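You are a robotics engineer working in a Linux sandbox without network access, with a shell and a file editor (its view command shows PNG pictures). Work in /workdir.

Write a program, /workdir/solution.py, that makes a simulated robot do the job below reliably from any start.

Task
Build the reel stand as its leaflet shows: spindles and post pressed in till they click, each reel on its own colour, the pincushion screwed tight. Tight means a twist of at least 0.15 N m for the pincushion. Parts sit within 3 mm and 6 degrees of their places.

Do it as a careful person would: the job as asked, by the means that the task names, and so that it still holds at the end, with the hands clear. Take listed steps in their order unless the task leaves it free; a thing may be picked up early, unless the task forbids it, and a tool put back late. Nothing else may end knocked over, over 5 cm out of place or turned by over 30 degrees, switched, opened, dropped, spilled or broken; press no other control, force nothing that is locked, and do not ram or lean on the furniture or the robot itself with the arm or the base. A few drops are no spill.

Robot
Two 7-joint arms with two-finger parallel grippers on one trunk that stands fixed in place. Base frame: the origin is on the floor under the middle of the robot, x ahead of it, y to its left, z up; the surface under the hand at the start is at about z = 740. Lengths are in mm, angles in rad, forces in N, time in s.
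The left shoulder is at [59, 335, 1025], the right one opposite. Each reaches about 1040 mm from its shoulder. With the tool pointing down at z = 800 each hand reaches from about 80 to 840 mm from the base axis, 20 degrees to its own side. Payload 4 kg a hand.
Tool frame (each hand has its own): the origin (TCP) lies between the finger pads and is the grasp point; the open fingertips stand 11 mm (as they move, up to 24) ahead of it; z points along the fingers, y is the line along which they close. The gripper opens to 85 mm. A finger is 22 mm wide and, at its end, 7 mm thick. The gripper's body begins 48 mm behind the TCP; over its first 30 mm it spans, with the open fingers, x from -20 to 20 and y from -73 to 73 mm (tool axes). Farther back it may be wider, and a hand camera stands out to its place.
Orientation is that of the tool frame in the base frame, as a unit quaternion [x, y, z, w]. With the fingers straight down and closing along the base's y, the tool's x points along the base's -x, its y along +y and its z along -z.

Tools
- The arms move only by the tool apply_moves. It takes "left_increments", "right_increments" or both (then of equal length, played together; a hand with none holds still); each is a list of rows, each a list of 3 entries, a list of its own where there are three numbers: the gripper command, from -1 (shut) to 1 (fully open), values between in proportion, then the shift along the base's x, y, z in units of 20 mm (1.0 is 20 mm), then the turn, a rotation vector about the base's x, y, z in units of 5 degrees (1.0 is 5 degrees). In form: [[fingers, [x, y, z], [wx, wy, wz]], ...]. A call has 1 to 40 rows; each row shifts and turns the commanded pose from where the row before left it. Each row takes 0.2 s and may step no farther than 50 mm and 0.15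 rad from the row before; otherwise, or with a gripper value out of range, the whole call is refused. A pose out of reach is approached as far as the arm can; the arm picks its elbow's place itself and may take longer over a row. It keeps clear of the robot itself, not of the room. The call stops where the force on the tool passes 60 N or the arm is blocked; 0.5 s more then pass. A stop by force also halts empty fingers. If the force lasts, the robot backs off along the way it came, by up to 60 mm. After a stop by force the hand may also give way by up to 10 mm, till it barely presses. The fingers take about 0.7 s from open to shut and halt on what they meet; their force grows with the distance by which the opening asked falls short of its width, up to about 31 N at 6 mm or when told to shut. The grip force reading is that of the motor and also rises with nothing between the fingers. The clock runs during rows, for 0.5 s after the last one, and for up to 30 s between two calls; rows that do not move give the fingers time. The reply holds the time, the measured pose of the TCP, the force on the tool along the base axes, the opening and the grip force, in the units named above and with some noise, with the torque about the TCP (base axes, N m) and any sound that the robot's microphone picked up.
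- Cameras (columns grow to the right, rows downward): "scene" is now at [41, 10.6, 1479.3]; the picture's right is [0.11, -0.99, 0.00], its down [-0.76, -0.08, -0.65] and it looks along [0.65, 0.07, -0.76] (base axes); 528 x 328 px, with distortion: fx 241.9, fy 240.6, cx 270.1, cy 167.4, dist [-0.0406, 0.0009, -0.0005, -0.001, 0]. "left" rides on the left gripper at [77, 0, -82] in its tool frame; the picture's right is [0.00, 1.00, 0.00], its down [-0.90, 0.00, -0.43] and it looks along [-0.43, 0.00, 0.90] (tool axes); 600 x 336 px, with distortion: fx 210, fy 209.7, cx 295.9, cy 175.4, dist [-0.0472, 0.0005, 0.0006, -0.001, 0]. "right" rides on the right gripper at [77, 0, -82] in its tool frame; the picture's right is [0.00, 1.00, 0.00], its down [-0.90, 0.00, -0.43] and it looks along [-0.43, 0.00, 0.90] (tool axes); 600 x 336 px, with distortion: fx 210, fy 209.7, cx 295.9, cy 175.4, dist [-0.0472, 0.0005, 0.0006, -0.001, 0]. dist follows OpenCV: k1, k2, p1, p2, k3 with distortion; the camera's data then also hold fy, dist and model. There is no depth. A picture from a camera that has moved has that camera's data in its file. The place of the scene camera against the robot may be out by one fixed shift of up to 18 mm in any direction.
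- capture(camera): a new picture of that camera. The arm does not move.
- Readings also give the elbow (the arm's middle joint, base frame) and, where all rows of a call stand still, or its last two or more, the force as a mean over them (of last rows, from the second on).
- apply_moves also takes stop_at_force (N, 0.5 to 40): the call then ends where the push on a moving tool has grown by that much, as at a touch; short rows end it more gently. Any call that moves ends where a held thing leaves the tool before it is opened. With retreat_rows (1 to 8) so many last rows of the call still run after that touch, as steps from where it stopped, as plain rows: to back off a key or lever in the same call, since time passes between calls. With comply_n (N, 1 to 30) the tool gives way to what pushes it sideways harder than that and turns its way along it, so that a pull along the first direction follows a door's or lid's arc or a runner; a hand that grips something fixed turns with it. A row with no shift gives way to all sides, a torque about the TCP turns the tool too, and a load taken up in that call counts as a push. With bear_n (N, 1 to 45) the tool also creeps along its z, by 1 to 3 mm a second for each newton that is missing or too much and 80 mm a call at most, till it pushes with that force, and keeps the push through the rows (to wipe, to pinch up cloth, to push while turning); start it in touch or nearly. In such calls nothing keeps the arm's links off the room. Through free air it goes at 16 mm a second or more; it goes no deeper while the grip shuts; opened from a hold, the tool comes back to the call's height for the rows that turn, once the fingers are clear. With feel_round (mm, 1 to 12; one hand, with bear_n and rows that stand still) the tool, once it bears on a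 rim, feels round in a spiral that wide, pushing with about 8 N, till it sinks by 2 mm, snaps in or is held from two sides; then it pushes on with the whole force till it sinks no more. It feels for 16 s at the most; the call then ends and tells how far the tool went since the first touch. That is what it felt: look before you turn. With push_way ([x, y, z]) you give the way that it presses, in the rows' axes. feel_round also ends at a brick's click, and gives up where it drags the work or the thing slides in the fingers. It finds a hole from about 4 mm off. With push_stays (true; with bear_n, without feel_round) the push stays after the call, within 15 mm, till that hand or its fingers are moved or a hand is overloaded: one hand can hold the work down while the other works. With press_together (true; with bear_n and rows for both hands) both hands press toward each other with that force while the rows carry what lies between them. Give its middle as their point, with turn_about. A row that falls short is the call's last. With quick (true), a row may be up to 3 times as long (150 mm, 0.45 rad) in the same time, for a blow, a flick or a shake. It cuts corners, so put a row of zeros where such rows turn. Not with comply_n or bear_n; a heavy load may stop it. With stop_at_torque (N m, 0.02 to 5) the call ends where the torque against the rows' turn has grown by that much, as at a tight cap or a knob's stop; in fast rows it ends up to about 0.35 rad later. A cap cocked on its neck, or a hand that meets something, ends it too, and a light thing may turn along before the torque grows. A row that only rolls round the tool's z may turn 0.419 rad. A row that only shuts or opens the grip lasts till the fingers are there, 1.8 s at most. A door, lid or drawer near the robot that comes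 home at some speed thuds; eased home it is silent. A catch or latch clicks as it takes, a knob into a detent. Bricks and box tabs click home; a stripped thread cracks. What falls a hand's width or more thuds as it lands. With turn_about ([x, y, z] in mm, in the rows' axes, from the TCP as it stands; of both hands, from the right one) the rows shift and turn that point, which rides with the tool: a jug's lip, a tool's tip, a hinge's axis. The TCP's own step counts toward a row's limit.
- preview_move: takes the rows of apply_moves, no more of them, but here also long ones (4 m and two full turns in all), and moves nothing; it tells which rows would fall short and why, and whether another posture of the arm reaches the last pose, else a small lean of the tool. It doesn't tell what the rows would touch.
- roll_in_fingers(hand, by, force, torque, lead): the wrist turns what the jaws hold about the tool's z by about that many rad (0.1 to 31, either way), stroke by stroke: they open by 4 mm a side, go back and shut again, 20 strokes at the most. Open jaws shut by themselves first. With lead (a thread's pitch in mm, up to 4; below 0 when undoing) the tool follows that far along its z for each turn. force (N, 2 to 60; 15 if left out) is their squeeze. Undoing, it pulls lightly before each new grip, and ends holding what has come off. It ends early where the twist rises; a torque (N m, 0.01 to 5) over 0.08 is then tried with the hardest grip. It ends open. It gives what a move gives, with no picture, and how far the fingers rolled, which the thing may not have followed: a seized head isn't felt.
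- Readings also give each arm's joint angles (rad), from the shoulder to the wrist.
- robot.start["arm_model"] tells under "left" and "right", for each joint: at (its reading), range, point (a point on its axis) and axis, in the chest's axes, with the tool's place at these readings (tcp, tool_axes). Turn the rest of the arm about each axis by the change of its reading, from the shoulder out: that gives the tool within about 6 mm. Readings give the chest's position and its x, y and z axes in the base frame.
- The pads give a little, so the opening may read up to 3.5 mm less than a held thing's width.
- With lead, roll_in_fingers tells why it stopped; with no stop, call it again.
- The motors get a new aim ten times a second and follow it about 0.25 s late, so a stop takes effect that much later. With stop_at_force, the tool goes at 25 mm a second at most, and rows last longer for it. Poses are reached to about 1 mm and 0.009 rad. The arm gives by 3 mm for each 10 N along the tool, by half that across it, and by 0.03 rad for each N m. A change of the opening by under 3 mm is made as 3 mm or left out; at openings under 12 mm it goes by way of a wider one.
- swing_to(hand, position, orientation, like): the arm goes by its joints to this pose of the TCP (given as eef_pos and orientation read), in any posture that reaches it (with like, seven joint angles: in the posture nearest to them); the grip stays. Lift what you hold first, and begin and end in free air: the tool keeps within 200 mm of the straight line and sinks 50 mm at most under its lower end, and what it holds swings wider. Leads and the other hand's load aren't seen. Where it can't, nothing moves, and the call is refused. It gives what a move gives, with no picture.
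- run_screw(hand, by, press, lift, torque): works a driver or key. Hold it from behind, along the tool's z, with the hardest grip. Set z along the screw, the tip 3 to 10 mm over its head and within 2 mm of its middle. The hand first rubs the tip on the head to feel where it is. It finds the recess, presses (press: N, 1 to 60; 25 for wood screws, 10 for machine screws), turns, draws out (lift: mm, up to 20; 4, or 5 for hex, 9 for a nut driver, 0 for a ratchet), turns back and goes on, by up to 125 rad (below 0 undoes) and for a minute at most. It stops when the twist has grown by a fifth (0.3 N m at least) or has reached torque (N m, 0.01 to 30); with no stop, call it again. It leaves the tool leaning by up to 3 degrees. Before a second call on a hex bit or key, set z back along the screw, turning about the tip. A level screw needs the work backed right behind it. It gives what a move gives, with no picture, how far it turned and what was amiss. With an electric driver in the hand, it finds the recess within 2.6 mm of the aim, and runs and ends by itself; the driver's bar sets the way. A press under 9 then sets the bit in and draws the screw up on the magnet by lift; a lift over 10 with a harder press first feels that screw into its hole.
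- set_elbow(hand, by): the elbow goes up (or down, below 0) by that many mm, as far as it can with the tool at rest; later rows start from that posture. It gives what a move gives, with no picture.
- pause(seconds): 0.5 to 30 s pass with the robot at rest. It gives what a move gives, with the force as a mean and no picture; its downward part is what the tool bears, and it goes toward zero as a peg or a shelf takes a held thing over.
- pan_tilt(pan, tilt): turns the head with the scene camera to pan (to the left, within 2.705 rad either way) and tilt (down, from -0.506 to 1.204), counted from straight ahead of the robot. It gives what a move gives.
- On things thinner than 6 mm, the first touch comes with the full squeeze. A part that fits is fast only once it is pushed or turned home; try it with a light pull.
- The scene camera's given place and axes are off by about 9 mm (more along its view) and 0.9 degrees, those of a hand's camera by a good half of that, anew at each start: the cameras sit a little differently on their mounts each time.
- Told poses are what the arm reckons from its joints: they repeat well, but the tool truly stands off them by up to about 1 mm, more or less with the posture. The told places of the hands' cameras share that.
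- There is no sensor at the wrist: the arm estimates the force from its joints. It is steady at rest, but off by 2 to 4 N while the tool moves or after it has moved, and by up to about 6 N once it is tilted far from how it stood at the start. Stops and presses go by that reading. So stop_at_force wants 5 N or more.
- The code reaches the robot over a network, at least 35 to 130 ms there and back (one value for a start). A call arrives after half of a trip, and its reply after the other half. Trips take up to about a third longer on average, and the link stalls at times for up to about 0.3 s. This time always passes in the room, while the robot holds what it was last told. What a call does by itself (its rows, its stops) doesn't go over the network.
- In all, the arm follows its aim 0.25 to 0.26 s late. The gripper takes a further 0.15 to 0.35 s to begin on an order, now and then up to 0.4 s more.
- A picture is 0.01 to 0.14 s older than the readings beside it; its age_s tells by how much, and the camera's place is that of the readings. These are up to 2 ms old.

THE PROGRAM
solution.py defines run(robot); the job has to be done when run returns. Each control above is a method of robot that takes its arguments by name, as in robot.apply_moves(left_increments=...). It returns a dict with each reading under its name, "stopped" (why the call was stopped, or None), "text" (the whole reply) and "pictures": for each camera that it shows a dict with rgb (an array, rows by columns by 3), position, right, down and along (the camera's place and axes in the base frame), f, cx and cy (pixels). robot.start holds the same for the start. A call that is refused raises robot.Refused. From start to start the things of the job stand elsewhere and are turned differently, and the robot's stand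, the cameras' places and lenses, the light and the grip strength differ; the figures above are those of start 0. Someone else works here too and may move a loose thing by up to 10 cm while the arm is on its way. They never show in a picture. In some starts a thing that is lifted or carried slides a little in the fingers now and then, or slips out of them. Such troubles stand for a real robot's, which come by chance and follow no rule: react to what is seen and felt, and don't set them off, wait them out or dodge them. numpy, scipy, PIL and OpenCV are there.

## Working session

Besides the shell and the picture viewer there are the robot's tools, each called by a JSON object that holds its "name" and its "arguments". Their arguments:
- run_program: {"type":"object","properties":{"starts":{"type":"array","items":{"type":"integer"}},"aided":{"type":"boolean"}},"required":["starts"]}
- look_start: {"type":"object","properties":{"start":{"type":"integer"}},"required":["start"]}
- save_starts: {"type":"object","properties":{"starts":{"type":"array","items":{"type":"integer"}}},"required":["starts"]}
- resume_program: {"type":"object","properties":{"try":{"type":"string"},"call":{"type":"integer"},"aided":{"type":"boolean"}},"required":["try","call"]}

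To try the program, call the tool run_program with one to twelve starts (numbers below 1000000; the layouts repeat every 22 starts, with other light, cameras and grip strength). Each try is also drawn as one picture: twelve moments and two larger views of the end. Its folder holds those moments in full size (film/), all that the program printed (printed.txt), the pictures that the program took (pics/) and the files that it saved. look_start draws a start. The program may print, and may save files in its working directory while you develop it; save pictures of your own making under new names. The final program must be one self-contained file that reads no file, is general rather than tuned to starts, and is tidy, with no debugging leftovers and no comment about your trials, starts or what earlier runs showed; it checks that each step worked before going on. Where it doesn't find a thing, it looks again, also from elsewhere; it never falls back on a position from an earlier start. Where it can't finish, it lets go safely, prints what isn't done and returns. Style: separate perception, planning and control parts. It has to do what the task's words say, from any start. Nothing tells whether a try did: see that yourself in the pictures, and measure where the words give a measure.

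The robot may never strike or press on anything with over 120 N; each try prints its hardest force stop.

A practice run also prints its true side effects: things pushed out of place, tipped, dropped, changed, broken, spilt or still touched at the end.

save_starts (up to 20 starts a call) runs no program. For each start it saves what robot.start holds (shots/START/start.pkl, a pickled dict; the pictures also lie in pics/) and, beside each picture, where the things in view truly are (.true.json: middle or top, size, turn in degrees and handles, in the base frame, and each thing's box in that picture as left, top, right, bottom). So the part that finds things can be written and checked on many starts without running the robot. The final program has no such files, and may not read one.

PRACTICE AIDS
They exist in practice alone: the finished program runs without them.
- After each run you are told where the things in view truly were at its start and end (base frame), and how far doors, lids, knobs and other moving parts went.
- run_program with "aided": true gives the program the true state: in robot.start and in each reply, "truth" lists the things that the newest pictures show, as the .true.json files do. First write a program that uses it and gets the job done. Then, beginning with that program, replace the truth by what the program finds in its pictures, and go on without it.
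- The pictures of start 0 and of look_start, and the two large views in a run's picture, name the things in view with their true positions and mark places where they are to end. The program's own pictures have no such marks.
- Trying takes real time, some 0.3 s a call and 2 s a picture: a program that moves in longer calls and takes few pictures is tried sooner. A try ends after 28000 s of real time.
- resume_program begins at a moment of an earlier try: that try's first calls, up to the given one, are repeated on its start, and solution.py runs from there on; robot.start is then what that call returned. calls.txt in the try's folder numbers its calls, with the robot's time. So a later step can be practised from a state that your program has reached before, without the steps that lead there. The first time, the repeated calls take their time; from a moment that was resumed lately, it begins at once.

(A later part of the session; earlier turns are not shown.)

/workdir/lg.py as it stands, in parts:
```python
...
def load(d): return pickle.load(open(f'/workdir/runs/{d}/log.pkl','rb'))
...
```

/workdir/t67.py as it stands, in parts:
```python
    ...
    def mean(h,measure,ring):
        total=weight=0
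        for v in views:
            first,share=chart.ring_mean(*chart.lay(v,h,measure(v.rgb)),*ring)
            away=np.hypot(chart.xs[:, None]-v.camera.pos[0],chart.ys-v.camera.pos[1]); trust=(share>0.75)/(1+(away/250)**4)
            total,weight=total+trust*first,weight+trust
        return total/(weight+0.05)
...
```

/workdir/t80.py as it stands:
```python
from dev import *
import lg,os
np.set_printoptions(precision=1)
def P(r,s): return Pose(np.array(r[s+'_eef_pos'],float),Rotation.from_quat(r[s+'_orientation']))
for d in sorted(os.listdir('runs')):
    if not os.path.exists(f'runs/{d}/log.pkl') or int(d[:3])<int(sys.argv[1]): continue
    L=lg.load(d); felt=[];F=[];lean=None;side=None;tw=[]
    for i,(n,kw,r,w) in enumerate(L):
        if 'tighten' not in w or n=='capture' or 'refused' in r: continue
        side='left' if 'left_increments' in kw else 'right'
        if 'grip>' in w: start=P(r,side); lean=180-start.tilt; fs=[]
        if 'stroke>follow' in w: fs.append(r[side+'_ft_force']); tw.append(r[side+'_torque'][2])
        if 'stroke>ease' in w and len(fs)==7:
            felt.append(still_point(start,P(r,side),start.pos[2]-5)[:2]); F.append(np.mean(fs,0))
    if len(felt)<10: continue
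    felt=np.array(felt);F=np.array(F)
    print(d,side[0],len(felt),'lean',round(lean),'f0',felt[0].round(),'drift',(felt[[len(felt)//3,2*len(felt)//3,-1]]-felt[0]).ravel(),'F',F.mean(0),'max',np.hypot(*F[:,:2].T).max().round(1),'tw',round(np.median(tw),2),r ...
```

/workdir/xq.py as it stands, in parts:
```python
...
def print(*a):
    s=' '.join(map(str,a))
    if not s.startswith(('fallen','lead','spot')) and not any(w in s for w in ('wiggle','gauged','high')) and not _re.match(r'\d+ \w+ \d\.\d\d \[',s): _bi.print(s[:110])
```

{"name": "run_program", "arguments": {"starts": [6601,6607,5508,6606,6611,6612,6613,6614]}}

```text
start 6601: the program ran to its end; ended at 996 s after 688 calls; force stops 0; side effects: none; picture: runs/062_start6601/film.png
truly, at the start (base frame, mm): reel stand base middle [700.0, 0.0, 758.0], turned -90.0 degrees; red cotton reel middle [659.0, 289.0, 763.0], turned 42.0 degrees; orange cotton reel middle [757.0, 171.0, 763.0], turned 98.0 degrees; yellow cotton reel middle [572.0, 290.0, 763.0], turned -67.0 degrees; green cotton reel middle [556.0, 76.0, 763.0], turned -171.0 degrees; blue cotton reel middle [727.0, 267.0, 763.0], turned -147.0 degrees; purple cotton reel middle [589.0, 212.0, 763.0], turned -155.0 degrees; bobbin disc middle [618.0, -287.0, 752.0], turned 83.0 degrees; bobbin middle [692.0, -382.0, 746.0], turned 41.0 degrees; bobbin middle [659.0, -168.0, 746.0], turned 75.0 degrees; bobbin middle [763.0, -205.0, 746.0], turned -56.0 degrees; bobbin middle [552.0, -134.0, 746.0], turned 122.0 degrees; spindle middle [595.0, 391.0, 783.0], turned -88.0 degrees; spindle middle [635.0, 392.0, 783.0], turned -88.0 degrees; spindle middle [675.0, 393.0, 783.0], turned -88.0 degrees; spindle middle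 [715.0, 394.0, 783.0], turned -88.0 degrees
truly, at the end (base frame, mm): reel stand base middle [703.0, -1.0, 758.0], turned -91.0 degrees; red cotton reel middle [637.0, 39.0, 785.0], turned 19.0 degrees; orange cotton reel middle [705.0, 76.0, 785.0], turned 87.0 degrees; yellow cotton reel middle [772.0, 37.0, 785.0], turned -86.0 degrees; green cotton reel middle [770.0, -41.0, 785.0], turned -172.0 degrees; blue cotton reel middle [702.0, -79.0, 785.0], turned -175.0 degrees; purple cotton reel middle [635.0, -39.0, 785.0], turned -175.0 degrees; bobbin disc middle [703.0, -1.0, 869.0], turned 88.0 degrees; bobbin middle [704.0, 37.0, 871.0], turned 115.0 degrees; bobbin middle [701.0, -38.0, 871.0], turned 113.0 degrees; bobbin middle [665.0, 1.0, 871.0], turned -38.0 degrees; bobbin middle [740.0, -2.0, 871.0], turned 117.0 degrees; spindle middle [770.0, -41.0, 786.0], turned -124.0 degrees; spindle middle [771.0, 37.0, 786.0], turned -118.0 degrees; spindle middle [701.0, -79.0, 786.0], turned -128.0 degrees; spindle middle [704.0, 77.0, 786.0], turned -118.0 degrees
287 pressed on post True
felt [ 0.9 -0.3]
felt [1.7 0.1]
685 tight 2156.0 [ 0.12 -0.05 -0.01  0.41  0.64] 0.16

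start 6607: the program ran to its end; ended at 958 s after 690 calls; force stops 0; side effects: none; picture: runs/062_start6607/film.png
truly, at the start (base frame, mm): reel stand base middle [704.0, -12.0, 758.0], turned -91.0 degrees; red cotton reel middle [646.0, 138.0, 763.0], turned -85.0 degrees; orange cotton reel middle [799.0, 275.0, 763.0], turned -157.0 degrees; yellow cotton reel middle [563.0, 125.0, 763.0], turned 89.0 degrees; green cotton reel middle [658.0, 281.0, 763.0], turned 21.0 degrees; blue cotton reel middle [626.0, 208.0, 763.0], turned 10.0 degrees; purple cotton reel middle [777.0, 179.0, 763.0], turned 37.0 degrees; bobbin disc middle [606.0, -230.0, 752.0], turned -114.0 degrees; bobbin middle [814.0, -370.0, 746.0], turned -97.0 degrees; bobbin middle [564.0, 43.0, 746.0], turned -126.0 degrees; bobbin middle [729.0, -309.0, 746.0], turned -153.0 degrees; bobbin middle [643.0, -391.0, 746.0], turned 46.0 degrees; spindle middle [572.0, 368.0, 783.0], turned -91.0 degrees; spindle middle [612.0, 368.0, 783.0], turned -91.0 degrees; spindle middle [652.0, 367.0, 783.0], turned -91.0 degrees; spindle middle [692.0, 367.0, 783.0], turned -91.0 degrees
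truly, at the end (base frame, mm): reel stand base middle [706.0, -14.0, 758.0], turned -92.0 degrees; red cotton reel middle [641.0, 28.0, 785.0], turned -96.0 degrees; orange cotton reel middle [710.0, 64.0, 785.0], turned -176.0 degrees; yellow cotton reel middle [776.0, 23.0, 785.0], turned 88.0 degrees; green cotton reel middle [772.0, -55.0, 785.0], turned -3.0 degrees; blue cotton reel middle [704.0, -92.0, 785.0], turned -12.0 degrees; purple cotton reel middle [638.0, -51.0, 785.0], turned 15.0 degrees; bobbin disc middle [706.0, -14.0, 869.0], turned -93.0 degrees; bobbin middle [669.0, -11.0, 871.0], turned -68.0 degrees; bobbin middle [744.0, -15.0, 871.0], turned -116.0 degrees; bobbin middle [704.0, -51.0, 871.0], turned -93.0 degrees; bobbin middle [709.0, 24.0, 871.0], turned 119.0 degrees; spindle middle [775.0, 23.0, 786.0], turned -120.0 degrees; spindle middle [773.0, -55.0, 786.0], turned -124.0 degrees; spindle middle [709.0, 64.0, 786.0], turned -118.0 degrees; spindle middle [704.0, -92.0, 786.0], turned -128.0 degrees
felt [ 0.3 -0.2]
felt [0.8 0.1]
687 tight 2156.0 [-0.01 -0.12  0.06  0.5   0.31] 0.14

start 5508: the program ran to its end; ended at 943 s after 687 calls; force stops 0; side effects: none; picture: runs/062_start5508/film.png
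truly, at the start (base frame, mm): reel stand base middle [704.0, -10.0, 758.0], turned -83.0 degrees; red cotton reel middle [528.0, 105.0, 763.0], turned -54.0 degrees; orange cotton reel middle [593.0, 293.0, 763.0], turned -80.0 degrees; yellow cotton reel middle [719.0, 283.0, 763.0], turned -8.0 degrees; green cotton reel middle [728.0, 205.0, 763.0], turned -140.0 degrees; blue cotton reel middle [657.0, 244.0, 763.0], turned 23.0 degrees; purple cotton reel middle [802.0, 236.0, 763.0], turned 100.0 degrees; bobbin disc middle [611.0, -208.0, 752.0], turned -173.0 degrees; bobbin middle [725.0, -169.0, 746.0], turned -61.0 degrees; bobbin middle [762.0, -349.0, 746.0], turned 177.0 degrees; bobbin middle [605.0, -320.0, 746.0], turned -165.0 degrees; bobbin middle [680.0, -332.0, 746.0], turned 16.0 degrees; spindle middle [605.0, 356.0, 783.0], turned -90.0 degrees; spindle middle [645.0, 356.0, 783.0], turned -90.0 degrees; spindle middle [685.0, 356.0, 783.0], turned -90.0 degrees; spindle middle [725.0, 355.0, 783.0], turned -90.0 degrees
truly, at the end (base frame, mm): reel stand base middle [707.0, -12.0, 758.0], turned -82.0 degrees; red cotton reel middle [635.0, 18.0, 785.0], turned -55.0 degrees; orange cotton reel middle [697.0, 65.0, 785.0], turned -107.0 degrees; yellow cotton reel middle [769.0, 36.0, 785.0], turned -26.0 degrees; green cotton reel middle [779.0, -42.0, 785.0], turned -156.0 degrees; blue cotton reel middle [717.0, -89.0, 785.0], turned 0.0 degrees; purple cotton reel middle [645.0, -60.0, 785.0], turned 75.0 degrees; bobbin disc middle [706.0, -12.0, 869.0], turned -174.0 degrees; bobbin middle [702.0, 26.0, 871.0], turned 4.0 degrees; bobbin middle [669.0, -16.0, 871.0], turned -154.0 degrees; bobbin middle [744.0, -8.0, 871.0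], turned -140.0 degrees; bobbin middle [711.0, -49.0, 871.0], turned 78.0 degrees; spindle middle [779.0, -42.0, 786.0], turned -119.0 degrees; spindle middle [768.0, 36.0, 786.0], turned -114.0 degrees; spindle middle [717.0, -89.0, 786.0], turned -125.0 degrees; spindle middle [696.0, 65.0, 786.0], turned -114.0 degrees
felt [ 0.1 -0.7]
felt [ 0.7 -0.1]
683 tight 2142.0 [-0.06 -0.24 -0.12  0.25  0.56] 0.17

start 6606: the program ran to its end; ended at 905 s after 677 calls; force stops 0; side effects: none; picture: runs/062_start6606/film.png
truly, at the start (base frame, mm): reel stand base middle [691.0, 108.0, 758.0], turned -13.0 degrees; red cotton reel middle [639.0, 367.0, 763.0], turned -62.0 degrees; orange cotton reel middle [542.0, 371.0, 763.0], turned -167.0 degrees; yellow cotton reel middle [795.0, 497.0, 763.0], turned -87.0 degrees; green cotton reel middle [640.0, 281.0, 763.0], turned -96.0 degrees; blue cotton reel middle [759.0, 304.0, 763.0], turned -61.0 degrees; purple cotton reel middle [762.0, 379.0, 763.0], turned -89.0 degrees; bobbin disc middle [609.0, -108.0, 752.0], turned -94.0 degrees; bobbin middle [618.0, -225.0, 746.0], turned 140.0 degrees; bobbin middle [814.0, -231.0, 746.0], turned -29.0 degrees; bobbin middle [554.0, -260.0, 746.0], turned 149.0 degrees; bobbin middle [805.0, -75.0, 746.0], turned -175.0 degrees; spindle middle [590.0, 442.0, 783.0], turned -92.0 degrees; spindle middle [630.0, 441.0, 783.0], turned -92.0 degrees; spindle middle [670.0, 440.0, 783.0], turned -92.0 degrees; spindle middle [710.0, 439.0, 783.0], turned -92.0 degrees
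truly, at the end (base frame, mm): reel stand base middle [690.0, 108.0, 758.0], turned -13.0 degrees; red cotton reel middle [637.0, 51.0, 785.0], turned -93.0 degrees; orange cotton reel middle [615.0, 126.0, 785.0], turned 168.0 degrees; yellow cotton reel middle [668.0, 182.0, 785.0], turned -135.0 degrees; green cotton reel middle [743.0, 166.0, 785.0], turned -104.0 degrees; blue cotton reel middle [767.0, 91.0, 785.0], turned -78.0 degrees; purple cotton reel middle [713.0, 34.0, 785.0], turned -69.0 degrees; bobbin disc middle [690.0, 108.0, 869.0], turned -101.0 degrees; bobbin middle [697.0, 145.0, 871.0], turned -173.0 degrees; bobbin middle [653.0, 115.0, 871.0], turned -9.0 degrees; bobbin middle [727.0, 100.0, 871.0], turned 143.0 degrees; bobbin middle [683.0, 71.0, 871.0], turned -142.0 degrees; spindle middle [766.0, 90.0, 786.0], turned -122.0 degrees; spindle middle [743.0, 165.0, 786.0], turned -116.0 degrees; spindle middle [713.0, 34.0, 786.0], turned -127.0 degrees; spindle middle [637.0, 51.0, 786.0], turned -129.0 degrees
felt [ 0.  -0.6]
felt [-0.1 -0.7]
674 tight 2156.0 [-0.08  0.09  0.1   0.48  0.12] 0.16

start 6611: the program ran to its end; ended at 981 s after 708 calls; force stops 0; side effects: none; picture: runs/062_start6611/film.png
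truly, at the start (base frame, mm): reel stand base middle [717.0, 83.0, 758.0], turned 180.0 degrees; red cotton reel middle [723.0, 371.0, 763.0], turned -155.0 degrees; orange cotton reel middle [533.0, 356.0, 763.0], turned 16.0 degrees; yellow cotton reel middle [601.0, 249.0, 763.0], turned -82.0 degrees; green cotton reel middle [568.0, 148.0, 763.0], turned 157.0 degrees; blue cotton reel middle [794.0, 513.0, 763.0], turned -129.0 degrees; purple cotton reel middle [702.0, 276.0, 763.0], turned -164.0 degrees; bobbin disc middle [634.0, -214.0, 752.0], turned 92.0 degrees; bobbin middle [588.0, -56.0, 746.0], turned 169.0 degrees; bobbin middle [822.0, -161.0, 746.0], turned 10.0 degrees; bobbin middle [632.0, -54.0, 746.0], turned 119.0 degrees; bobbin middle [778.0, -172.0, 746.0], turned -48.0 degrees; spindle middle [595.0, 450.0, 783.0], turned -90.0 degrees; spindle middle [635.0, 450.0, 783.0], turned -90.0 degrees; spindle middle [675.0, 450.0, 783.0], turned -90.0 degrees; spindle middle [715.0, 450.0, 783.0], turned -90.0 degrees
truly, at the end (base frame, mm): reel stand base middle [716.0, 85.0, 758.0], turned 179.0 degrees; red cotton reel middle [756.0, 152.0, 785.0], turned -175.0 degrees; orange cotton reel middle [794.0, 84.0, 785.0], turned -5.0 degrees; yellow cotton reel middle [753.0, 17.0, 785.0], turned -99.0 degrees; green cotton reel middle [676.0, 18.0, 785.0], turned 149.0 degrees; blue cotton reel middle [638.0, 87.0, 785.0], turned 173.0 degrees; purple cotton reel middle [678.0, 153.0, 785.0], turned -177.0 degrees; bobbin disc middle [716.0, 85.0, 869.0], turned 88.0 degrees; bobbin middle [753.0, 84.0, 871.0], turned -177.0 degrees; bobbin middle [678.0, 86.0, 871.0], turned 30.0 degrees; bobbin middle [717.0, 123.0, 871.0],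 turned 93.0 degrees; bobbin middle [715.0, 48.0, 871.0], turned -2.0 degrees; spindle middle [794.0, 84.0, 786.0], turned -122.0 degrees; spindle middle [756.0, 152.0, 786.0], turned -117.0 degrees; spindle middle [754.0, 17.0, 786.0], turned -128.0 degrees; spindle middle [678.0, 153.0, 786.0], turned -118.0 degrees
Looking again: the disc isn't where it was
  at 288
felt [ 0.5 -0.1]
felt [ 0.6 -0.3]
704 tight 2142.0 [0.12 0.02 0.18 0.13 0.48] 0.2

start 6612: the program ran to its end; ended at 922 s after 690 calls; force stops 0; side effects: none; picture: runs/062_start6612/film.png
truly, at the start (base frame, mm): reel stand base middle [713.0, -68.0, 758.0], turned -95.0 degrees; red cotton reel middle [637.0, 88.0, 763.0], turned -99.0 degrees; orange cotton reel middle [559.0, 4.0, 763.0], turned 135.0 degrees; yellow cotton reel middle [763.0, 370.0, 763.0], turned 58.0 degrees; green cotton reel middle [622.0, 236.0, 763.0], turned 60.0 degrees; blue cotton reel middle [593.0, 169.0, 763.0], turned -29.0 degrees; purple cotton reel middle [738.0, 115.0, 763.0], turned -14.0 degrees; bobbin disc middle [679.0, -274.0, 752.0], turned -22.0 degrees; bobbin middle [550.0, -266.0, 746.0], turned 107.0 degrees; bobbin middle [683.0, -417.0, 746.0], turned 122.0 degrees; bobbin middle [816.0, -327.0, 746.0], turned -160.0 degrees; bobbin middle [569.0, -351.0, 746.0], turned -55.0 degrees; spindle middle [595.0, 300.0, 783.0], turned -90.0 degrees; spindle middle [635.0, 300.0, 783.0], turned -90.0 degrees; spindle middle [675.0, 300.0, 783.0], turned -90.0 degrees; spindle middle [715.0, 300.0, 783.0], turned -90.0 degrees
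truly, at the end (base frame, mm): reel stand base middle [713.0, -67.0, 758.0], turned -95.0 degrees; red cotton reel middle [649.0, -22.0, 785.0], turned -108.0 degrees; orange cotton reel middle [721.0, 11.0, 785.0], turned 141.0 degrees; yellow cotton reel middle [784.0, -35.0, 785.0], turned 27.0 degrees; green cotton reel middle [776.0, -112.0, 785.0], turned 46.0 degrees; blue cotton reel middle [705.0, -145.0, 785.0], turned -49.0 degrees; purple cotton reel middle [641.0, -100.0, 785.0], turned -34.0 degrees; bobbin disc middle [713.0, -67.0, 869.0], turned -6.0 degrees; bobbin middle [750.0, -70.0, 871.0], turned 119.0 degrees; bobbin middle [709.0, -104.0, 871.0], turned -172.0 degrees; bobbin middle [676.0, -64.0, 871.0], turned -137.0 degrees; bobbin middle [716.0, -30.0, 871.0], turned 10.0 degrees; spindle middle [784.0, -35.0, 786.0], turned -114.0 degrees; spindle middle [777.0, -112.0, 786.0], turned -117.0 degrees; spindle middle [720.0, 10.0, 786.0], turned -114.0 degrees; spindle middle [706.0, -145.0, 786.0], turned -124.0 degrees
felt [ 0.8 -0.9]
felt [ 1.1 -0.7]
687 tight 2156.0 [ 0.04 -0.01  0.1   0.46  0.51] 0.13

start 6613: the program ran to its end; ended at 1118 s after 777 calls; force stops 0; side effects: none; picture: runs/062_start6613/film.png
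truly, at the start (base frame, mm): reel stand base middle [701.0, 84.0, 758.0], turned -89.0 degrees; red cotton reel middle [587.0, 291.0, 763.0], turned -6.0 degrees; orange cotton reel middle [582.0, -89.0, 763.0], turned -25.0 degrees; yellow cotton reel middle [734.0, 307.0, 763.0], turned -62.0 degrees; green cotton reel middle [709.0, 231.0, 763.0], turned -176.0 degrees; blue cotton reel middle [666.0, 291.0, 763.0], turned -110.0 degrees; purple cotton reel middle [803.0, 241.0, 763.0], turned -113.0 degrees; bobbin disc middle [606.0, -228.0, 752.0], turned -69.0 degrees; bobbin middle [678.0, -106.0, 746.0], turned -44.0 degrees; bobbin middle [576.0, -325.0, 746.0], turned -164.0 degrees; bobbin middle [692.0, -54.0, 746.0], turned 94.0 degrees; bobbin middle [766.0, -186.0, 746.0], turned -154.0 degrees; spindle middle [557.0, 444.0, 783.0], turned -97.0 degrees; spindle middle [597.0, 439.0, 783.0], turned -97.0 degrees; spindle middle [636.0, 434.0, 783.0], turned -97.0 degrees; spindle middle [676.0, 430.0, 783.0], turned -97.0 degrees
truly, at the end (base frame, mm): reel stand base middle [703.0, 84.0, 758.0], turned -90.0 degrees; red cotton reel middle [636.0, 124.0, 785.0], turned -21.0 degrees; orange cotton reel middle [704.0, 163.0, 785.0], turned -12.0 degrees; yellow cotton reel middle [772.0, 122.0, 785.0], turned -77.0 degrees; green cotton reel middle [771.0, 45.0, 785.0], turned 179.0 degrees; blue cotton reel middle [703.0, 7.0, 785.0], turned -130.0 degrees; purple cotton reel middle [636.0, 46.0, 785.0], turned -133.0 degrees; bobbin disc middle [703.0, 85.0, 869.0], turned -90.0 degrees; bobbin middle [703.0, 47.0, 871.0], turned -5.0 degrees; bobbin middle [704.0, 122.0, 871.0], turned 144.0 degrees; bobbin middle [666.0, 85.0, 871.0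], turned -132.0 degrees; spindle middle [771.0, 123.0, 786.0], turned -67.0 degrees; spindle middle [771.0, 45.0, 786.0], turned -123.0 degrees; spindle middle [703.0, 6.0, 786.0], turned -135.0 degrees; spindle middle [704.0, 162.0, 786.0], turned -122.0 degrees; spindle middle [635.0, 46.0, 786.0], turned -133.0 degrees
Looking again: the spindle has left the fingers
  at 36
63 inspect spindle [653. 246. 744.] 0.91
63 right spindle [653. 246. 744.] left 12.5 lean -20 8 to [574. 333. 744.] 90
77 set down spindle (0, 0) -0.4
79 right spindle [568. 370. 744.] left 0.7 lean -15 8 to [558. 444. 746.] 0
99 set down spindle (0, 0) 0.9
felt [-0.3 -0.9]
felt [ 0.3 -0.8]
773 tight 2156.0 [ 0.24 -0.18  0.06  0.53  0.51] 0.32

start 6614: the program ran to its end; ended at 933 s after 672 calls; force stops 0; side effects: none; picture: runs/062_start6614/film.png
truly, at the start (base frame, mm): reel stand base middle [684.0, 26.0, 758.0], turned 174.0 degrees; red cotton reel middle [580.0, 187.0, 763.0], turned 131.0 degrees; orange cotton reel middle [712.0, 198.0, 763.0], turned -77.0 degrees; yellow cotton reel middle [718.0, 286.0, 763.0], turned 56.0 degrees; green cotton reel middle [655.0, 199.0, 763.0], turned -174.0 degrees; blue cotton reel middle [733.0, 409.0, 763.0], turned 7.0 degrees; purple cotton reel middle [628.0, 285.0, 763.0], turned -92.0 degrees; bobbin disc middle [634.0, -254.0, 752.0], turned 94.0 degrees; bobbin middle [838.0, -311.0, 746.0], turned 162.0 degrees; bobbin middle [839.0, -398.0, 746.0], turned 96.0 degrees; bobbin middle [647.0, -407.0, 746.0], turned 86.0 degrees; bobbin middle [597.0, -162.0, 746.0], turned 92.0 degrees; spindle middle [595.0, 350.0, 783.0], turned -90.0 degrees; spindle middle [635.0, 350.0, 783.0], turned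 -90.0 degrees; spindle middle [675.0, 350.0, 783.0], turned -90.0 degrees; spindle middle [715.0, 350.0, 783.0], turned -90.0 degrees
truly, at the end (base frame, mm): reel stand base middle [681.0, 28.0, 758.0], turned 172.0 degrees; red cotton reel middle [730.0, 88.0, 785.0], turned 124.0 degrees; orange cotton reel middle [759.0, 17.0, 785.0], turned -93.0 degrees; yellow cotton reel middle [710.0, -45.0, 785.0], turned 18.0 degrees; green cotton reel middle [633.0, -34.0, 785.0], turned 164.0 degrees; blue cotton reel middle [604.0, 39.0, 785.0], turned -70.0 degrees; purple cotton reel middle [652.0, 100.0, 785.0], turned -110.0 degrees; bobbin disc middle [681.0, 28.0, 869.0], turned 82.0 degrees; bobbin middle [676.0, -10.0, 871.0], turned -144.0 degrees; bobbin middle [644.0, 33.0, 871.0], turned 122.0 degrees; bobbin middle [687.0, 65.0, 871.0], turned 153.0 degrees; bobbin middle [719.0, 23.0, 871.0], turned 80.0 degrees; spindle middle [758.0, 16.0, 786.0], turned -117.0 degrees; spindle middle [730.0, 89.0, 786.0], turned -114.0 degrees; spindle middle [710.0, -45.0, 786.0], turned -124.0 degrees; spindle middle [652.0, 100.0, 786.0], turned -115.0 degrees
felt [ 0.9 -0.4]
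felt [1.9 0.1]
669 tight 2156.0 [ 0.1  -0.05  0.07  0.38  0.88] 0.14
```

```bash
cd /workdir && ls runs | tail -9 && grep -c DEBUG solution.py && python t80.py 62
```

```text
061_start6619
062_start5508
062_start6601
062_start6606
062_start6607
062_start6611
062_start6612
062_start6613
062_start6614
18
062_start5508 r 25 lean 20 f0 [706. -12.] drift [ 0.4 -0.   0.8  0.2  1.   0.1] F [-2.6 -2.1 10.4] max 6.3 tw -0.04 0.11
062_start6601 r 25 lean 20 f0 [702.  -1.] drift [ 0.3 -0.1  0.7  0.1  0.8  0.4] F [-4.2 -2.5  8.9] max 7.2 tw -0.02 0.08
062_start6606 r 25 lean 30 f0 [690. 108.] drift [-0.1 -0.3 -0.1 -0.2 -0.  -0.2] F [-1.5 -3.   8. ] max 5.2 tw 0.03 0.11
062_start6607 r 25 lean 15 f0 [706. -14.] drift [0.1 0.1 0.4 0.  0.7 0. ] F [-1.2 -1.9 11.2] max 3.9 tw 0.28 0.08
062_start6611 r 25 lean 30 f0 [715.  86.] drift [ 0.5 -0.4  0.7 -0.2  0.5 -0.1] F [ 0.9 -0.2  6.7] max 4.2 tw 0.13 0.09
062_start6612 r 25 lean 15 f0 [712. -68.] drift [ 0.3 -0.2  0.7 -0.   0.7  0.2] F [-2.  -2.5  9.8] max 5.0 tw 0.12 0.07
062_start6613 r 25 lean 25 f0 [701.  85.] drift [ 0.5 -0.1  0.7 -0.   0.8 -0. ] F [-1.6 -2.3  7.6] max 5.3 tw -0.07 0.17
062_start6614 r 25 lean 15 f0 [681.  27.] drift [0.5 0.1 0.7 0.1 1.  0.2] F [-2.1 -2.4  9.5] max 5.5 tw 0.05 0.1
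```

```bash
cd /workdir && cat > t83.py <<'E'
import lg,os,sys,numpy as np,pickle
np.set_printoptions(precision=2,suppress=True,linewidth=200)
out={}
for d in sorted(os.listdir('runs')):
    if not os.path.exists(f'runs/{d}/log.pkl') or int(d[:3])<40: continue
    try: L=lg.load(d)
    except Exception: continue
    tw=[];k=0
    for i,(n,kw,r,w) in enumerate(L):
        if 'tighten' not in w or n=='capture' or 'refused' in r: continue
        side='left' if 'left_increments' in kw else 'right'
        if 'grip>' in w: k=0
        if 'stroke>follow' in w:
            if k: tw.append(np.r_[r[side+'_torque'],r[side+'_ft_force']])
            k+=1
    if len(tw)>100: out[d]=np.array(tw)
pickle.dump(out,open('v/tw.pkl','wb'))
rows=[]
for d,t in out.items():
    n=(len(t)-8)//6*6; a=t[:n,2].reshape(-1,6); X=np.c_[t[:n,[0,1,3,4,5]],np.ones(n)]
    res=t[:n,2]-X@np.linalg.lstsq(X,t[:n,2],rcond=None)[0]
    z=t[:n,2]-t[:n,2].mean()
    rows.append((a.std(),(a-a.mean(0)).std(),res.std(),(z[1:]*z[:-1]).mean()/z.var(),d,len(t)))
rows.sort(reverse=True)
for r in rows[:8]+rows[-3:]: print(np.array(r[:4]),r[4:])
print(len(rows),np.median([r[:4] for r in rows],0),np.unique([r[5] for r in rows],return_counts=True))
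t=out['062_start6613']; print(t[:72,2].reshape(-1,6))
E
python t83.py
```

```text
[0.15 0.12 0.11 0.23] ('062_start6613', 154)
[0.11 0.11 0.11 0.09] ('062_start5508', 153)
[0.11 0.11 0.09 0.05] ('057_start5505', 153)
[0.11 0.1  0.1  0.01] ('062_start6606', 154)
[0.11 0.1  0.09 0.39] ('057_start5509', 154)
[0.11 0.09 0.08 0.05] ('057_start5506', 154)
[0.1  0.09 0.1  0.01] ('045_start3320', 153)
[0.1  0.1  0.09 0.04] ('061_start6606', 154)
[0.06 0.06 0.06 0.  ] ('057_start5501', 154)
[0.06 0.06 0.05 0.17] ('061_start6604', 153)
[0.06 0.06 0.06 0.07] ('062_start6612', 154)
33 [0.09 0.08 0.08 0.09] (array([152, 153, 154, 189]), array([ 1, 16, 15,  1]))
[[-0.07 -0.15 -0.14 -0.27 -0.02  0.07]
 [-0.1  -0.43 -0.18  0.07  0.07  0.18]
 [-0.19 -0.09  0.01 -0.04  0.05  0.06]
 [-0.1  -0.15  0.02  0.01  0.22 -0.04]
 [-0.07 -0.03 -0.01  0.03  0.22  0.15]
 [-0.14 -0.16 -0.15 -0.06  0.03  0.  ]
 [-0.37 -0.3  -0.15 -0.01 -0.01 -0.06]
 [-0.22 -0.08 -0.02  0.14  0.    0.29]
 [ 0.05 -0.1  -0.23 -0.09  0.13  0.03]
 [-0.11 -0.2  -0.3   0.06 -0.06  0.03]
 [-0.12  0.15  0.07  0.14  0.14  0.1 ]
 [-0.14 -0.17 -0.27  0.08 -0.14  0.17]]
```

```bash
cd /workdir && grep -l -i crack runs/*/calls.txt runs/*/printed.txt 2>/dev/null | head -3; python - <<'E'
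import pickle,numpy as np
np.set_printoptions(precision=2,suppress=True,linewidth=200)
out=pickle.load(open('v/tw.pkl','rb'))
g0=lambda t:np.mean(t[-2:])-np.median(t)
g1=lambda t:np.mean([t[k]-np.median(t[k::-6]) for k in (-1,-2)])
R=[]
for d,T in out.items():
    t=list(T[:,2])
    if len(t)>160: continue
    R.append([max(g(t[:n]) for n in range(100,151)) for g in (g0,g1)]+[g0(t),g1(t)]+list(np.array(t[149:]+[np.nan]*2)[:5]-np.median(t)))
R=np.array(R); print(np.sort(R[:,0])[-5:],np.sort(R[:,1])[-5:],np.sort(R[:,2])[:5],np.sort(R[:,3])[:5]); print(np.nanmean(R[:,4:],0),np.nanstd(R[:,4:],0))
E
```

```text
[0.21 0.22 0.23 0.23 0.24] [0.2  0.2  0.21 0.22 0.25] [0.3 0.3 0.3 0.3 0.3] [0.24 0.3  0.3  0.3  0.3 ]
[ 0.01 -0.02  0.21  0.46  0.55] [0.11 0.09 0.15 0.16 0.18]
```

```bash
cd /workdir && cat src/d_parts.py
```

```text
# ======================================================================================
# Perception: the parts
# ======================================================================================

RACK_HOLES = np.outer(np.arange(6) - 2.5, [RACK_PITCH, 0, 0])
RACK_RIM = corners(1, RACK_TOP) * [122, 20, 1]
OUTLINES = {
    "base": [circle(21.3, BASE_TOP, "vivid", hole, 24) for hole in HOLES]
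            + [circle(105, BASE_TOP, "dull", count=90)],
    "rack": [line(RACK_RIM[k - 1], RACK_RIM[k], "blue", 8 if k % 2 else 30) for k in range(4)],
    "spindle": [circle(2.1, SPINDLE_LENGTH, "green", count=16)],
    "reel": [circle(18, REEL_HEIGHT), circle(5, REEL_HEIGHT, "dark", count=24)],
    "post": square(14, POST_SHOULDER) + square(8, POST_NECK - 1.5, count=5) + square(14, 0)
            + uprights(14, 0, POST_SHOULDER) + uprights(8, POST_SHOULDER, POST_NECK, 3)
            + [circle(3, POST_HEIGHT, count=12)],
    "disc": [circle(52, DISC_PLATE, count=48)] + square(8.5, DISC_HEIGHT, "dark", 5)
            + [circle(1.7, DISC_HEIGHT, "green", pin, 10) for pin in PINS],
    "bobbin": [circle(10.5, BOBBIN_HEIGHT), circle(3.2, BOBBIN_HEIGHT, "dark", count=18)],
    "cushion": [Dome(22.3, 17, CUSHION_RIM, "pink")],
}
FOOT_OUTLINES = {
    "spindle": [circle(4, 2, "brass", count=32)],
    "reel": [circle(18, 0, "wood")],
    "bobbin": [circle(10.5, 0, "light")],
}
LYING_OUTLINES = {
    "spindle": flanks(4.2, 0, SPINDLE_LENGTH, "brass") + flanks(4, 0, SPINDLE_LENGTH, "green", 37)
               + [line((-4, 2, 2), (-4, -2, 2), "green", 10), line((-4, -2, 73), (-4, 2, 73), "green", 10)],
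    "reel": flanks(16.5, FLANGE, REEL_HEIGHT - FLANGE)
            + [circle(18, z, count=24) for z in (0, FLANGE, REEL_HEIGHT - FLANGE, REEL_HEIGHT)],
    "post": OUTLINES["post"],
    "bobbin": flanks(10, 0, BOBBIN_HEIGHT, "blue") + [circle(10.3, z, count=24) for z in (0, BOBBIN_HEIGHT)],
    "cushion": OUTLINES["cushion"] + flanks(22, 0, CUSHION_RIM) + [circle(22, z) for z in (0, 20)],
}
SYMMETRY = {"base": 60, "rack": 180, "post": 90, "disc": 90}
LEANS = (18, 25, 33)  # how steeply a long thing may lie, propped up at one end
SURE = 0.45  # the share of an outline that has to be met
FAIR = 0.3  # the same where the outline is faint, or so close that its edges are soft
PLAIN = 0.6  # and where other things have a like outline


def lightness(rgb):
    return rgb.mean(-1)


def blueness(rgb):
    return rgb[..., 2].copy()


def greyness(rgb):
    return rgb.min(-1) / (rgb.max(-1) + 0.05)


def pinkness(rgb):
    return np.minimum(rgb[..., 0] - rgb[..., 1], 2 * (rgb[..., 2] - rgb[..., 1]))


def yellowness(rgb):
    return rgb[..., 1] - rgb[..., 2]


def dyedness(rgb):
    """How far a colour is from that of wood, whatever the light on it."""
    return np.linalg.norm(rgb / (rgb.sum(-1, keepdims=True) + 0.05) - WOOD / WOOD.sum(), axis=-1).astype(np.float32)


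def nearest_views(views, point, count, things=()):
    """The views that show a point from closest by."""
    good = [view for view in views if view.shows(point + around(5, 5), things).mean() > 0.7]
    return sorted(good, key=lambda view: np.linalg.norm(view.camera.pos - point))[:count]


def settle(views, thing, reach, things=(), swing=0):
    """Fits a thing at rest to the views, up to reach mm and swing degrees from its pose.

    Gives the pose and the share of the outline that was met.
    """
    edges, pose = (LYING_OUTLINES if thing.lies else OUTLINES)[thing.kind], thing.pose
    others, turns = [other for other in things if other is not thing], thing.lies or thing.kind in SYMMETRY
    shifts, best = around(reach, 1.0 if reach < 7 or thing.kind == "spindle" else 1.5), -np.inf
    for angle in np.arange(-swing, swing + 1, 5.0) if turns else [0.0]:
        tried = thing.pose.turned(turn(angle), thing.middle)
        scores = edge_scores(views, edges, tried, shifts, others, thing.kind)
        if scores.max() > best:
            best, pose = scores.max(), tried.shifted(shifts[scores.argmax()])
    ways = play((3, 3, 0), (0, 0, 4 * turns))
    return fit(views, edges, pose, ways, 2.5, others, thing.kind, pose(thing.height / 2 * UP))


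def find_in_place(view, part, things):
    """The pose of a part if the view shows it where it was left, else None.

    A reel has to be seen at a slant: from straight above, the bare ring has its outline too.
    """
    sight = view.camera.pos - part.top
    if part.kind == "reel" and np.hypot(*sight[:2]) < 0.2 * sight[2]:
        return None
    pose, met = settle([view], part, 3, things)
    there = met > (PLAIN if part.kind == "reel" else SURE) and np.linalg.norm(pose.pos - part.pose.pos) < 4
    print("doubt", part.kind, np.round(pose.pos - part.pose.pos, 1), round(met, 2)) if not there else 0  # DEBUG
    return pose if there else None


def floors(things):
    """What a thing may come to rest on, with the height above the table: None is the table itself."""
    tops = [(thing, thing.pose(SOLIDS[thing.kind][0].high * UP)[2] - TABLE_Z)
            for thing in things if thing.kind in ("base", "disc")]
    return [(None, 0.0)] + tops


def settle_fallen(views, thing, things):
    """Fits a fallen thing to views from several sides; a long one may be propped up at one end."""
    others, (x, y, _) = [other for other in things if other is not thing], thing.pose.rot.apply(UP)
    yaw = np.degrees(np.arctan2(y, x))

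    def laid(height, lean, along=0.0):
        return lying(thing.kind, np.r_[thing.middle[:2], TABLE_Z + height] + along * heading(yaw), yaw, lean)

    fits = [settle(views, laid(height, 0, along), 12, others, 10) for floor, height in floors(others)
            if not floor or floor.distance(thing.middle) < thing.radius + 10
            for along in ((0, -16, 16) if floor else (0,))]
    flat = max(met for _, met in fits)
    for lean in np.outer(LEANS, (1, -1)).ravel() if thing.kind in ("spindle", "post") else ():
        pose, _ = settle(views, laid(0, lean), 12, others, 10)
        ways = np.vstack([play((3, 3, 4), (0, 0, 4)), play(swing=(0, 6, 0), axes=pose.rot)])
        pose, met = fit(views, LYING_OUTLINES[thing.kind], pose, ways, 3, others, thing.kind, laid(0, lean).middle)
        if met > flat + 0.12 and Thing(thing.kind, pose).propped:
            fits.append((pose, met))
    print("fallen", [(round(p.tilt), round(m, 2)) for p, m in fits])  # DEBUG
    return max(fits, key=itemgetter(1))


def spot_standing(views, kind, floor):
    """Places at a height above the table that look like a standing thing of that kind.

    Gives each as a thing, a score, and how far off its place and turn may be.
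    """
    chart = Chart(2.0)

    def stands_out(height, *rings):
        return chart.standing_out(views, floor + height, *rings)

    if kind == "reel":
        score = np.minimum(stands_out(REEL_HEIGHT, lightness, (7, 16), (0, 3.5), 0.3),
                           2 * stands_out(REEL_HEIGHT, blueness, (8, 16), (20, 26), 0.1))
    elif kind == "bobbin":
        score = np.minimum(stands_out(BOBBIN_HEIGHT, greyness, (4, 9), (14, 20), 0.3),
                           stands_out(BOBBIN_HEIGHT, lightness, (5, 9), (0, 2), 0.15))
    elif kind == "disc":
        score = stands_out(DISC_HEIGHT, lightness, (20, 48), (0, 7), 0.1)
        if not floor:
            score = np.minimum(score, stands_out(DISC_PLATE, vividness, (57, 66), (20, 48), 0.25))
    elif kind == "cushion":
        score = stands_out(CUSHION_RIM + 3, pinkness, (0, 20), (25, 32), 0.7)
    elif kind == "post":
        sides = np.mean([stands_out(z, blueness, (22, 30), (0, 10), 0.1) for z in (20, 50, 80)], 0)
        score = np.minimum(sides + 0.25, stands_out(POST_HEIGHT - 9, greyness, (0, 3), (7, 13), 0.2))
    else:
        return []
    return [(Thing(kind, upright(place + floor * UP)), score, 4, 45)
            for place, score in chart.peaks(score, 0.4, 1.6 * Thing(kind, upright(UP)).radius)]


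def spot_lying(views, kind, floor):
    """The same for a thing that lies on its side."""
    chart = Chart(2.0)
    stands_out = partial(chart.standing_out, views, floor + SOLIDS[kind][0].half[0])
    if kind in ("reel", "bobbin"):
        score = stands_out(dyedness, (0, 14), (23, 29), 0.12) if kind == "reel" \
            else stands_out(greyness, (0, 6), (14, 20), 0.3)
        return [(lying(kind, place + floor * UP, 0), s, 4, 90) for place, s in chart.peaks(score, 0.4, 30)]
    if kind == "cushion":
        score = stands_out(pinkness, (0, 12), (24, 30), 0.7)
        return [(lying(kind, place - 10 * heading(yaw) + floor * UP, yaw), s, 6, 20)
                for place, s in chart.peaks(score, 0.4, 40) for yaw in range(0, 360, 45)]
    if kind not in LYING_OUTLINES:
        return []
    rings = (yellowness, (0, 2), (6, 10), 0.25, 34) if kind == "spindle" else (blueness, (0, 11), (17, 22), 0.22, 34)
    found = []
    for place, score, yaw in chart.best_of({yaw: stands_out(*rings, yaw) for yaw in np.arange(0, 180, 7.5)}, 0.4, 40):
        ways = [(yaw, 0)] if kind == "spindle" else [(yaw, 17), (yaw + 180, 17)]
        found += [(lying(kind, place + neck * heading(way) + floor * UP, way), score, 6, 5) for way, neck in ways]
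    return found


def spot_leaning(views, kind, floor):
    """The same for a spindle that lies with one end on the table and the other up on something."""
    if kind != "spindle" or floor:
        return []
    chart, scores = Chart(2.0), {}
    axis = np.outer(np.linspace(5, SPINDLE_LENGTH - 5, 7), UP)
    for lean in LEANS:
        points = lying(kind, np.zeros(3), 0, lean).pose(axis)
        layers = [chart.standing_out(views, height, yellowness, (0, 2), (6, 10), 0.17) for height in points[:, 2]]
        scores |= {(yaw, lean): chart.gather(layers, turn(yaw).apply(points)) for yaw in np.arange(0, 360, 7.5)}
    return [(lying(kind, place, *way), score, 5, 5) for place, score, way in chart.best_of(scores, 0.4, 15)]


def find_things(views, kind, count, table, known, thorough):
    """Up to count things of a kind, clear of the known ones.

    They stand on the table. Where too few plainly do, a thorough search goes on to things that
    have fallen over or landed on the base or the disc.
    """
    found = {}
    for (floor, height), spot in product(floors(known), (spot_standing, spot_lying, spot_leaning)):
        for thing, score, reach, swing in spot(views, kind, height):
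            inset = floor.radius - np.hypot(*(thing.middle - floor.middle)[:2]) if floor \
                else table.inset(thing.middle) + (0 if thing.lies else 25)
            if inset > 0 and not any(overlap(thing, other) for other in known if other is not floor):
                thing.pose, met = settle(nearest_views(views, thing.top, 3, known), thing, reach, known, swing)
                if DBG is not None: DBG.append((thing, score, met))  # DEBUG
                if met > SURE:
                    found[thing] = met * score * (1 if inset > 17 else 0.5)
        if not thorough or sum(worth > 0.6 for worth in found.values()) >= count:
            break
    things = []
    for thing in sorted(found, key=found.get, reverse=True):
        if not any(overlap(thing, other) for other in things):
            things.append(thing)
    return things[:count]


DBG = None  # DEBUG
def overlap(thing, other):
    return other.distance(thing.middle if thing.lies else thing.pose(8 * UP)) < 0.6 * thing.radius


def find_rack(views):
    """The block that holds the spindles, found by its row of holes, or None."""
    chart = Chart(2.0)
    holes = chart.standing_out(views, RACK_TOP, blueness, (8, 16), (0, 4), 0.25)
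    pose, _ = chart.pattern(holes, RACK_HOLES, range(-90, 90, 1), 0.45)
    if pose is None:
        return None
    rack = Thing("rack", pose)
    rack.pose, met = settle(nearest_views(views, rack.top, 3), rack, 4)
    return rack if met > SURE else None


def rack_seats(rack):
    return [upright(foot) for foot in rack.pose(RACK_HOLES + RACK_FLOOR * UP)]


def find_spindles(views, rack, count, table, known, thorough):
    """The spindles in the rack, whose holes don't show black, and any that lie about."""
    def filled(spindle):
        mouth = spindle.pose((RACK_TOP - RACK_FLOOR) * UP)
        return np.median([view.sample(view.project(mouth + around(1.5, 1.5)))[:, 0].mean()
                          for view in nearest_views(views, mouth, 3)] or 0)

    standing = sorted((Thing("spindle", seat) for seat in rack_seats(rack)), key=filled, reverse=True)[:count]
    doubtful = sum(filled(spindle) < 0.34 for spindle in standing)
    fallen = find_things(views, "spindle", doubtful, table, known, True) if doubtful and thorough else []
    return standing[:count - len(fallen)] + fallen


def settle_spindle(view, spindle, reach):
    """The pose of a spindle in the rack, leaning in its hole as its top shows, and the share met."""
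    standing = Thing("spindle", upright(spindle.pose.pos))
    pose, met = settle([view], standing, reach)
    hole = standing.pose(10 * UP)
    return standing.pose.turned(tipping(pose(SPINDLE_LENGTH * UP) - hole), hole), met


def dome_first(views, spindle, carried):
    """The pose of a lying spindle with its domed end as its top.

    The sheen fades sooner at the dome than at the flat foot. In doubt it has toppled the way it
    was carried.
    """
    along = np.arange(SPINDLE_LENGTH - 7, SPINDLE_LENGTH + 6, 0.25)
    strip = plane(np.arange(-3, 3.1, 0.5), along, 0)[..., [2, 0, 1]]

    def fading(view, pose):
        _, green, blue = np.diff(view.sample(view.project(pose(strip))).mean(0), axis=0).T
        outline, sheen = (np.average(along[1:], weights=np.maximum(step, 1e-6) ** 3) for step in (blue, -green))
        return outline - sheen

    pose, other = spindle.pose, spindle.end_for_end
    lead = np.median([fading(view, pose) - fading(view, other) for view in views])
    print("lead", round(lead, 2), round(pose.rot.apply(UP) @ carried / np.linalg.norm(carried), 2))  # DEBUG
    return pose if lead + 0.3 * pose.rot.apply(UP) @ carried / np.linalg.norm(carried) > 0 else other


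def shows_dome(view, spindle):
    """Whether a spindle's top, seen from close by, has a dome's small bright spot; the flat foot has none."""
    spots = spindle.top + around(7, 0.5)[:, None]
    inner, outer = (view.sample(view.project(spots + circle(r, 0, count=12).points))[..., 1] for r in (1, 3.5))
    print("spot", round(float((inner.mean(1) - outer.max(1)).max()), 2))  # DEBUG
    return (inner.mean(1) - outer.max(1)).max() > 0.17


def hue(rgb):
    red, green, blue = rgb
    return np.degrees(np.arctan2(np.sqrt(3) * (green - blue), 2 * red - green - blue))


def seen_hue(views, points, things):
    """The hue of the more vivid half of what the views show at these points."""
    rgb = np.vstack([view.sample(view.project(points))[view.shows(points, things)] for view in views])
    purity = 1 - greyness(rgb)
    return hue(np.median(rgb[purity >= np.median(purity)], 0)) if len(rgb) > 5 else np.nan


def thread_hues(views, base):
    """The hue of the thread that belongs on each ring; from orange to green it is redder than the paint."""
    paint = np.array([seen_hue(views, hole + circle(14, BASE_TOP).points, []) for hole in base(HOLES)])
    return paint - np.interp(paint, (3, 33, 52, 120, 180), (0, 13, 9, 10, 0))


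def name_reels(views, reels, hues, free, things):
    """Gives each reel the number of one of the free rings, unless another ring's hue is clearly nearer."""
    thread = np.vstack([circle(16.5, z).points for z in (14, 20, 26, 32)])
    own = np.array([seen_hue(views, reel.pose(thread), things) for reel in reels])
    apart = np.nan_to_num(abs(wrap(own[:, None] - hues)), nan=90.0)
    alike = apart < apart.min(1, keepdims=True) + 10
    costs = np.where(alike, np.log1p((apart / 6) ** 2), 20)
    for reel, k in zip(*linear_sum_assignment(costs[:, free])):
        if alike[reel, free[k]]:
            reels[reel].ring = free[k]


def align_with_tenon(views, base):
    """The base's pose, turned by whole ring steps so that its axes are those of the square tenon."""
    near = nearest_views(views, base(TENON_TOP * UP), 4)
    edges = square(7, TENON_TOP, "light") + square(8.3, BASE_TOP, "dark")

    def score(pose):
        return sum(edge_scores([view], edges, pose, around(1.5, 0.5), kind="base").max() for view in near)

    return max((base.turned(turn(angle), base.pos) for angle in (0, 60, 120)), key=score)


@dataclass
class Table:
    """Two opposite corners of the table top, and how far ahead the cards at its back begin."""
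    low: np.ndarray
    high: np.ndarray
    back: float

    def inset(self, place):
        """How far a place lies inside the table's edges."""
        return min(*(place[:2] - self.low), *(self.high - place[:2]))

    def gap_to_cards(self, points):
        return self.back + 0.2 * (points[..., 2] - TABLE_Z) - points[..., 0]


def find_table(views, base):
    chart = Chart(3.0)
    wood = paper = seen = 0
    for view in views:
        rgb, valid = chart.lay(view, 0, view.rgb)
        shares = rgb / (rgb[..., :1] + 1e-3)
        wood = wood + valid * (abs(shares - WOOD / WOOD[0]).max(-1) < 0.1)
        paper = paper + valid * (greyness(rgb) > 0.65)
        seen = seen + valid
    wood, paper = (ndimage.binary_opening(a > 0.5 * seen, np.ones((4, 4))) for a in (wood, paper))
    patches = ndimage.label(ndimage.binary_closing(wood, np.ones((3, 3))))[0]
    near = np.hypot(chart.xs[:, None] - base.pos[0], chart.ys - base.pos[1]) < 200
    rows, columns = np.nonzero(np.isin(patches, np.unique(patches[near & wood])) & wood)
    top = np.stack([chart.xs[rows], chart.ys[columns]], -1)
    cards = paper & (chart.xs[:, None] > base.pos[0] + 90) & (abs(chart.ys - base.pos[1]) < 330)
    back = chart.xs[cards.sum(1) > 15]
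    return Table(top.min(0), top.max(0), back.min() if len(back) else np.inf)


def stand_outline(eye, base, mounted):
    """The edges of the base and of the parts on it, in the base's frame."""
    edges = list(OUTLINES["base"])
    for part in mounted:
        local = base.pose.inv() * part.pose
        for edge in (edge.seen_from(part.pose.inv()(eye)) for edge in OUTLINES[part.kind]):
            edges.append(replace(edge, points=local(edge.points), tangents=local.rot.apply(edge.tangents)))
    return edges


def fit_stand(views, base, mounted, others, turns=(0,), shift=np.zeros(3)):
    """The pose of the base by its own outline and those of the parts on it, and the share met.

    It may have moved by about that shift, and turned by about one of the turns.
    """
    edges, fits = stand_outline(views[0].camera.pos, base, mounted), []
    for angle in turns:
        stand = [replace(part, pose=part.pose.turned(turn(angle), base.pose.pos).shifted(shift))
                 for part in [base] + mounted]
        fits.append(fit(views, edges, stand[0].pose, play((3, 3, 1), (0, 0, 3)), 5, stand + others))
        if fits[-1][1] > 0.7:
            break
    return max(fits, key=lambda found: found[1])


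def find_stand(views, base, mounted):
    """The pose of the base after it may have been pushed aside, and the share met."""
    chart = Chart(3.0)
    rim = chart.standing_out(views, BASE_TOP, vividness, (108, 118), (96, 103), 0.2)
    rim[np.hypot(chart.xs[:, None] - base.pose.pos[0], chart.ys - base.pose.pos[1]) > 130] = 0
    shifts = [np.zeros(3)] + [(place - base.pose.pos) * [1, 1, 0] for place, _ in chart.peaks(rim, 0.2, 12)[:2]]
    turns = sorted(np.arange(-24, 25, 6), key=abs)
    fits = [fit_stand(views, base, mounted, [], turns, shift) for shift in shifts] if views else []
    return max(fits, key=lambda found: found[1], default=(base.pose, 0.0))


def fit_held(view, kind, hold, gauged):
    """How a held thing sits in the fingers: its pose in the tool frame and the share met.

    Unless it has just been gauged, it may have slid down between the pads; it may also have swung
    about the line on which they close. Either is believed only where it explains the picture
    clearly better.
    """
    edges = OUTLINES[kind] + FOOT_OUTLINES.get(kind, [])
    pivot, level = view.tool(PAD_MIDDLE), turn(view.tool.yaw)
    ways = play((0.7, 0.5, 0.4), (0.5, 1, 0.3), level)
    refine = partial(fit, [view], edges, ways=ways, reach=2, kind=kind, pivot=pivot)
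    slides = np.array([(x, 0, z) for x in np.arange(-4, 4.5) for z in np.arange(-2 if gauged else -26, 3.0)])
    best = -np.inf
    for swing in np.arange(-14, 15, 2.0):
        swung = (view.tool * hold).turned(Rotation.from_rotvec(level.apply([0, np.radians(swing), 0])), pivot)
        scores = edge_scores([view], edges, swung, level.apply(slides), kind=kind)
        scores -= 0.05 * np.linalg.norm(slides / [1.2, 1, 7], axis=1) + 0.02 * abs(swing)
        if scores.max() > best:
            best, slid = scores.max(), swung.shifted(level.apply(slides[scores.argmax()]))
    kept, moved = refine(view.tool * hold), refine(slid)
    pose, met = moved if moved[1] > kept[1] + 0.15 else kept
    return view.tool.inv() * pose, met
```

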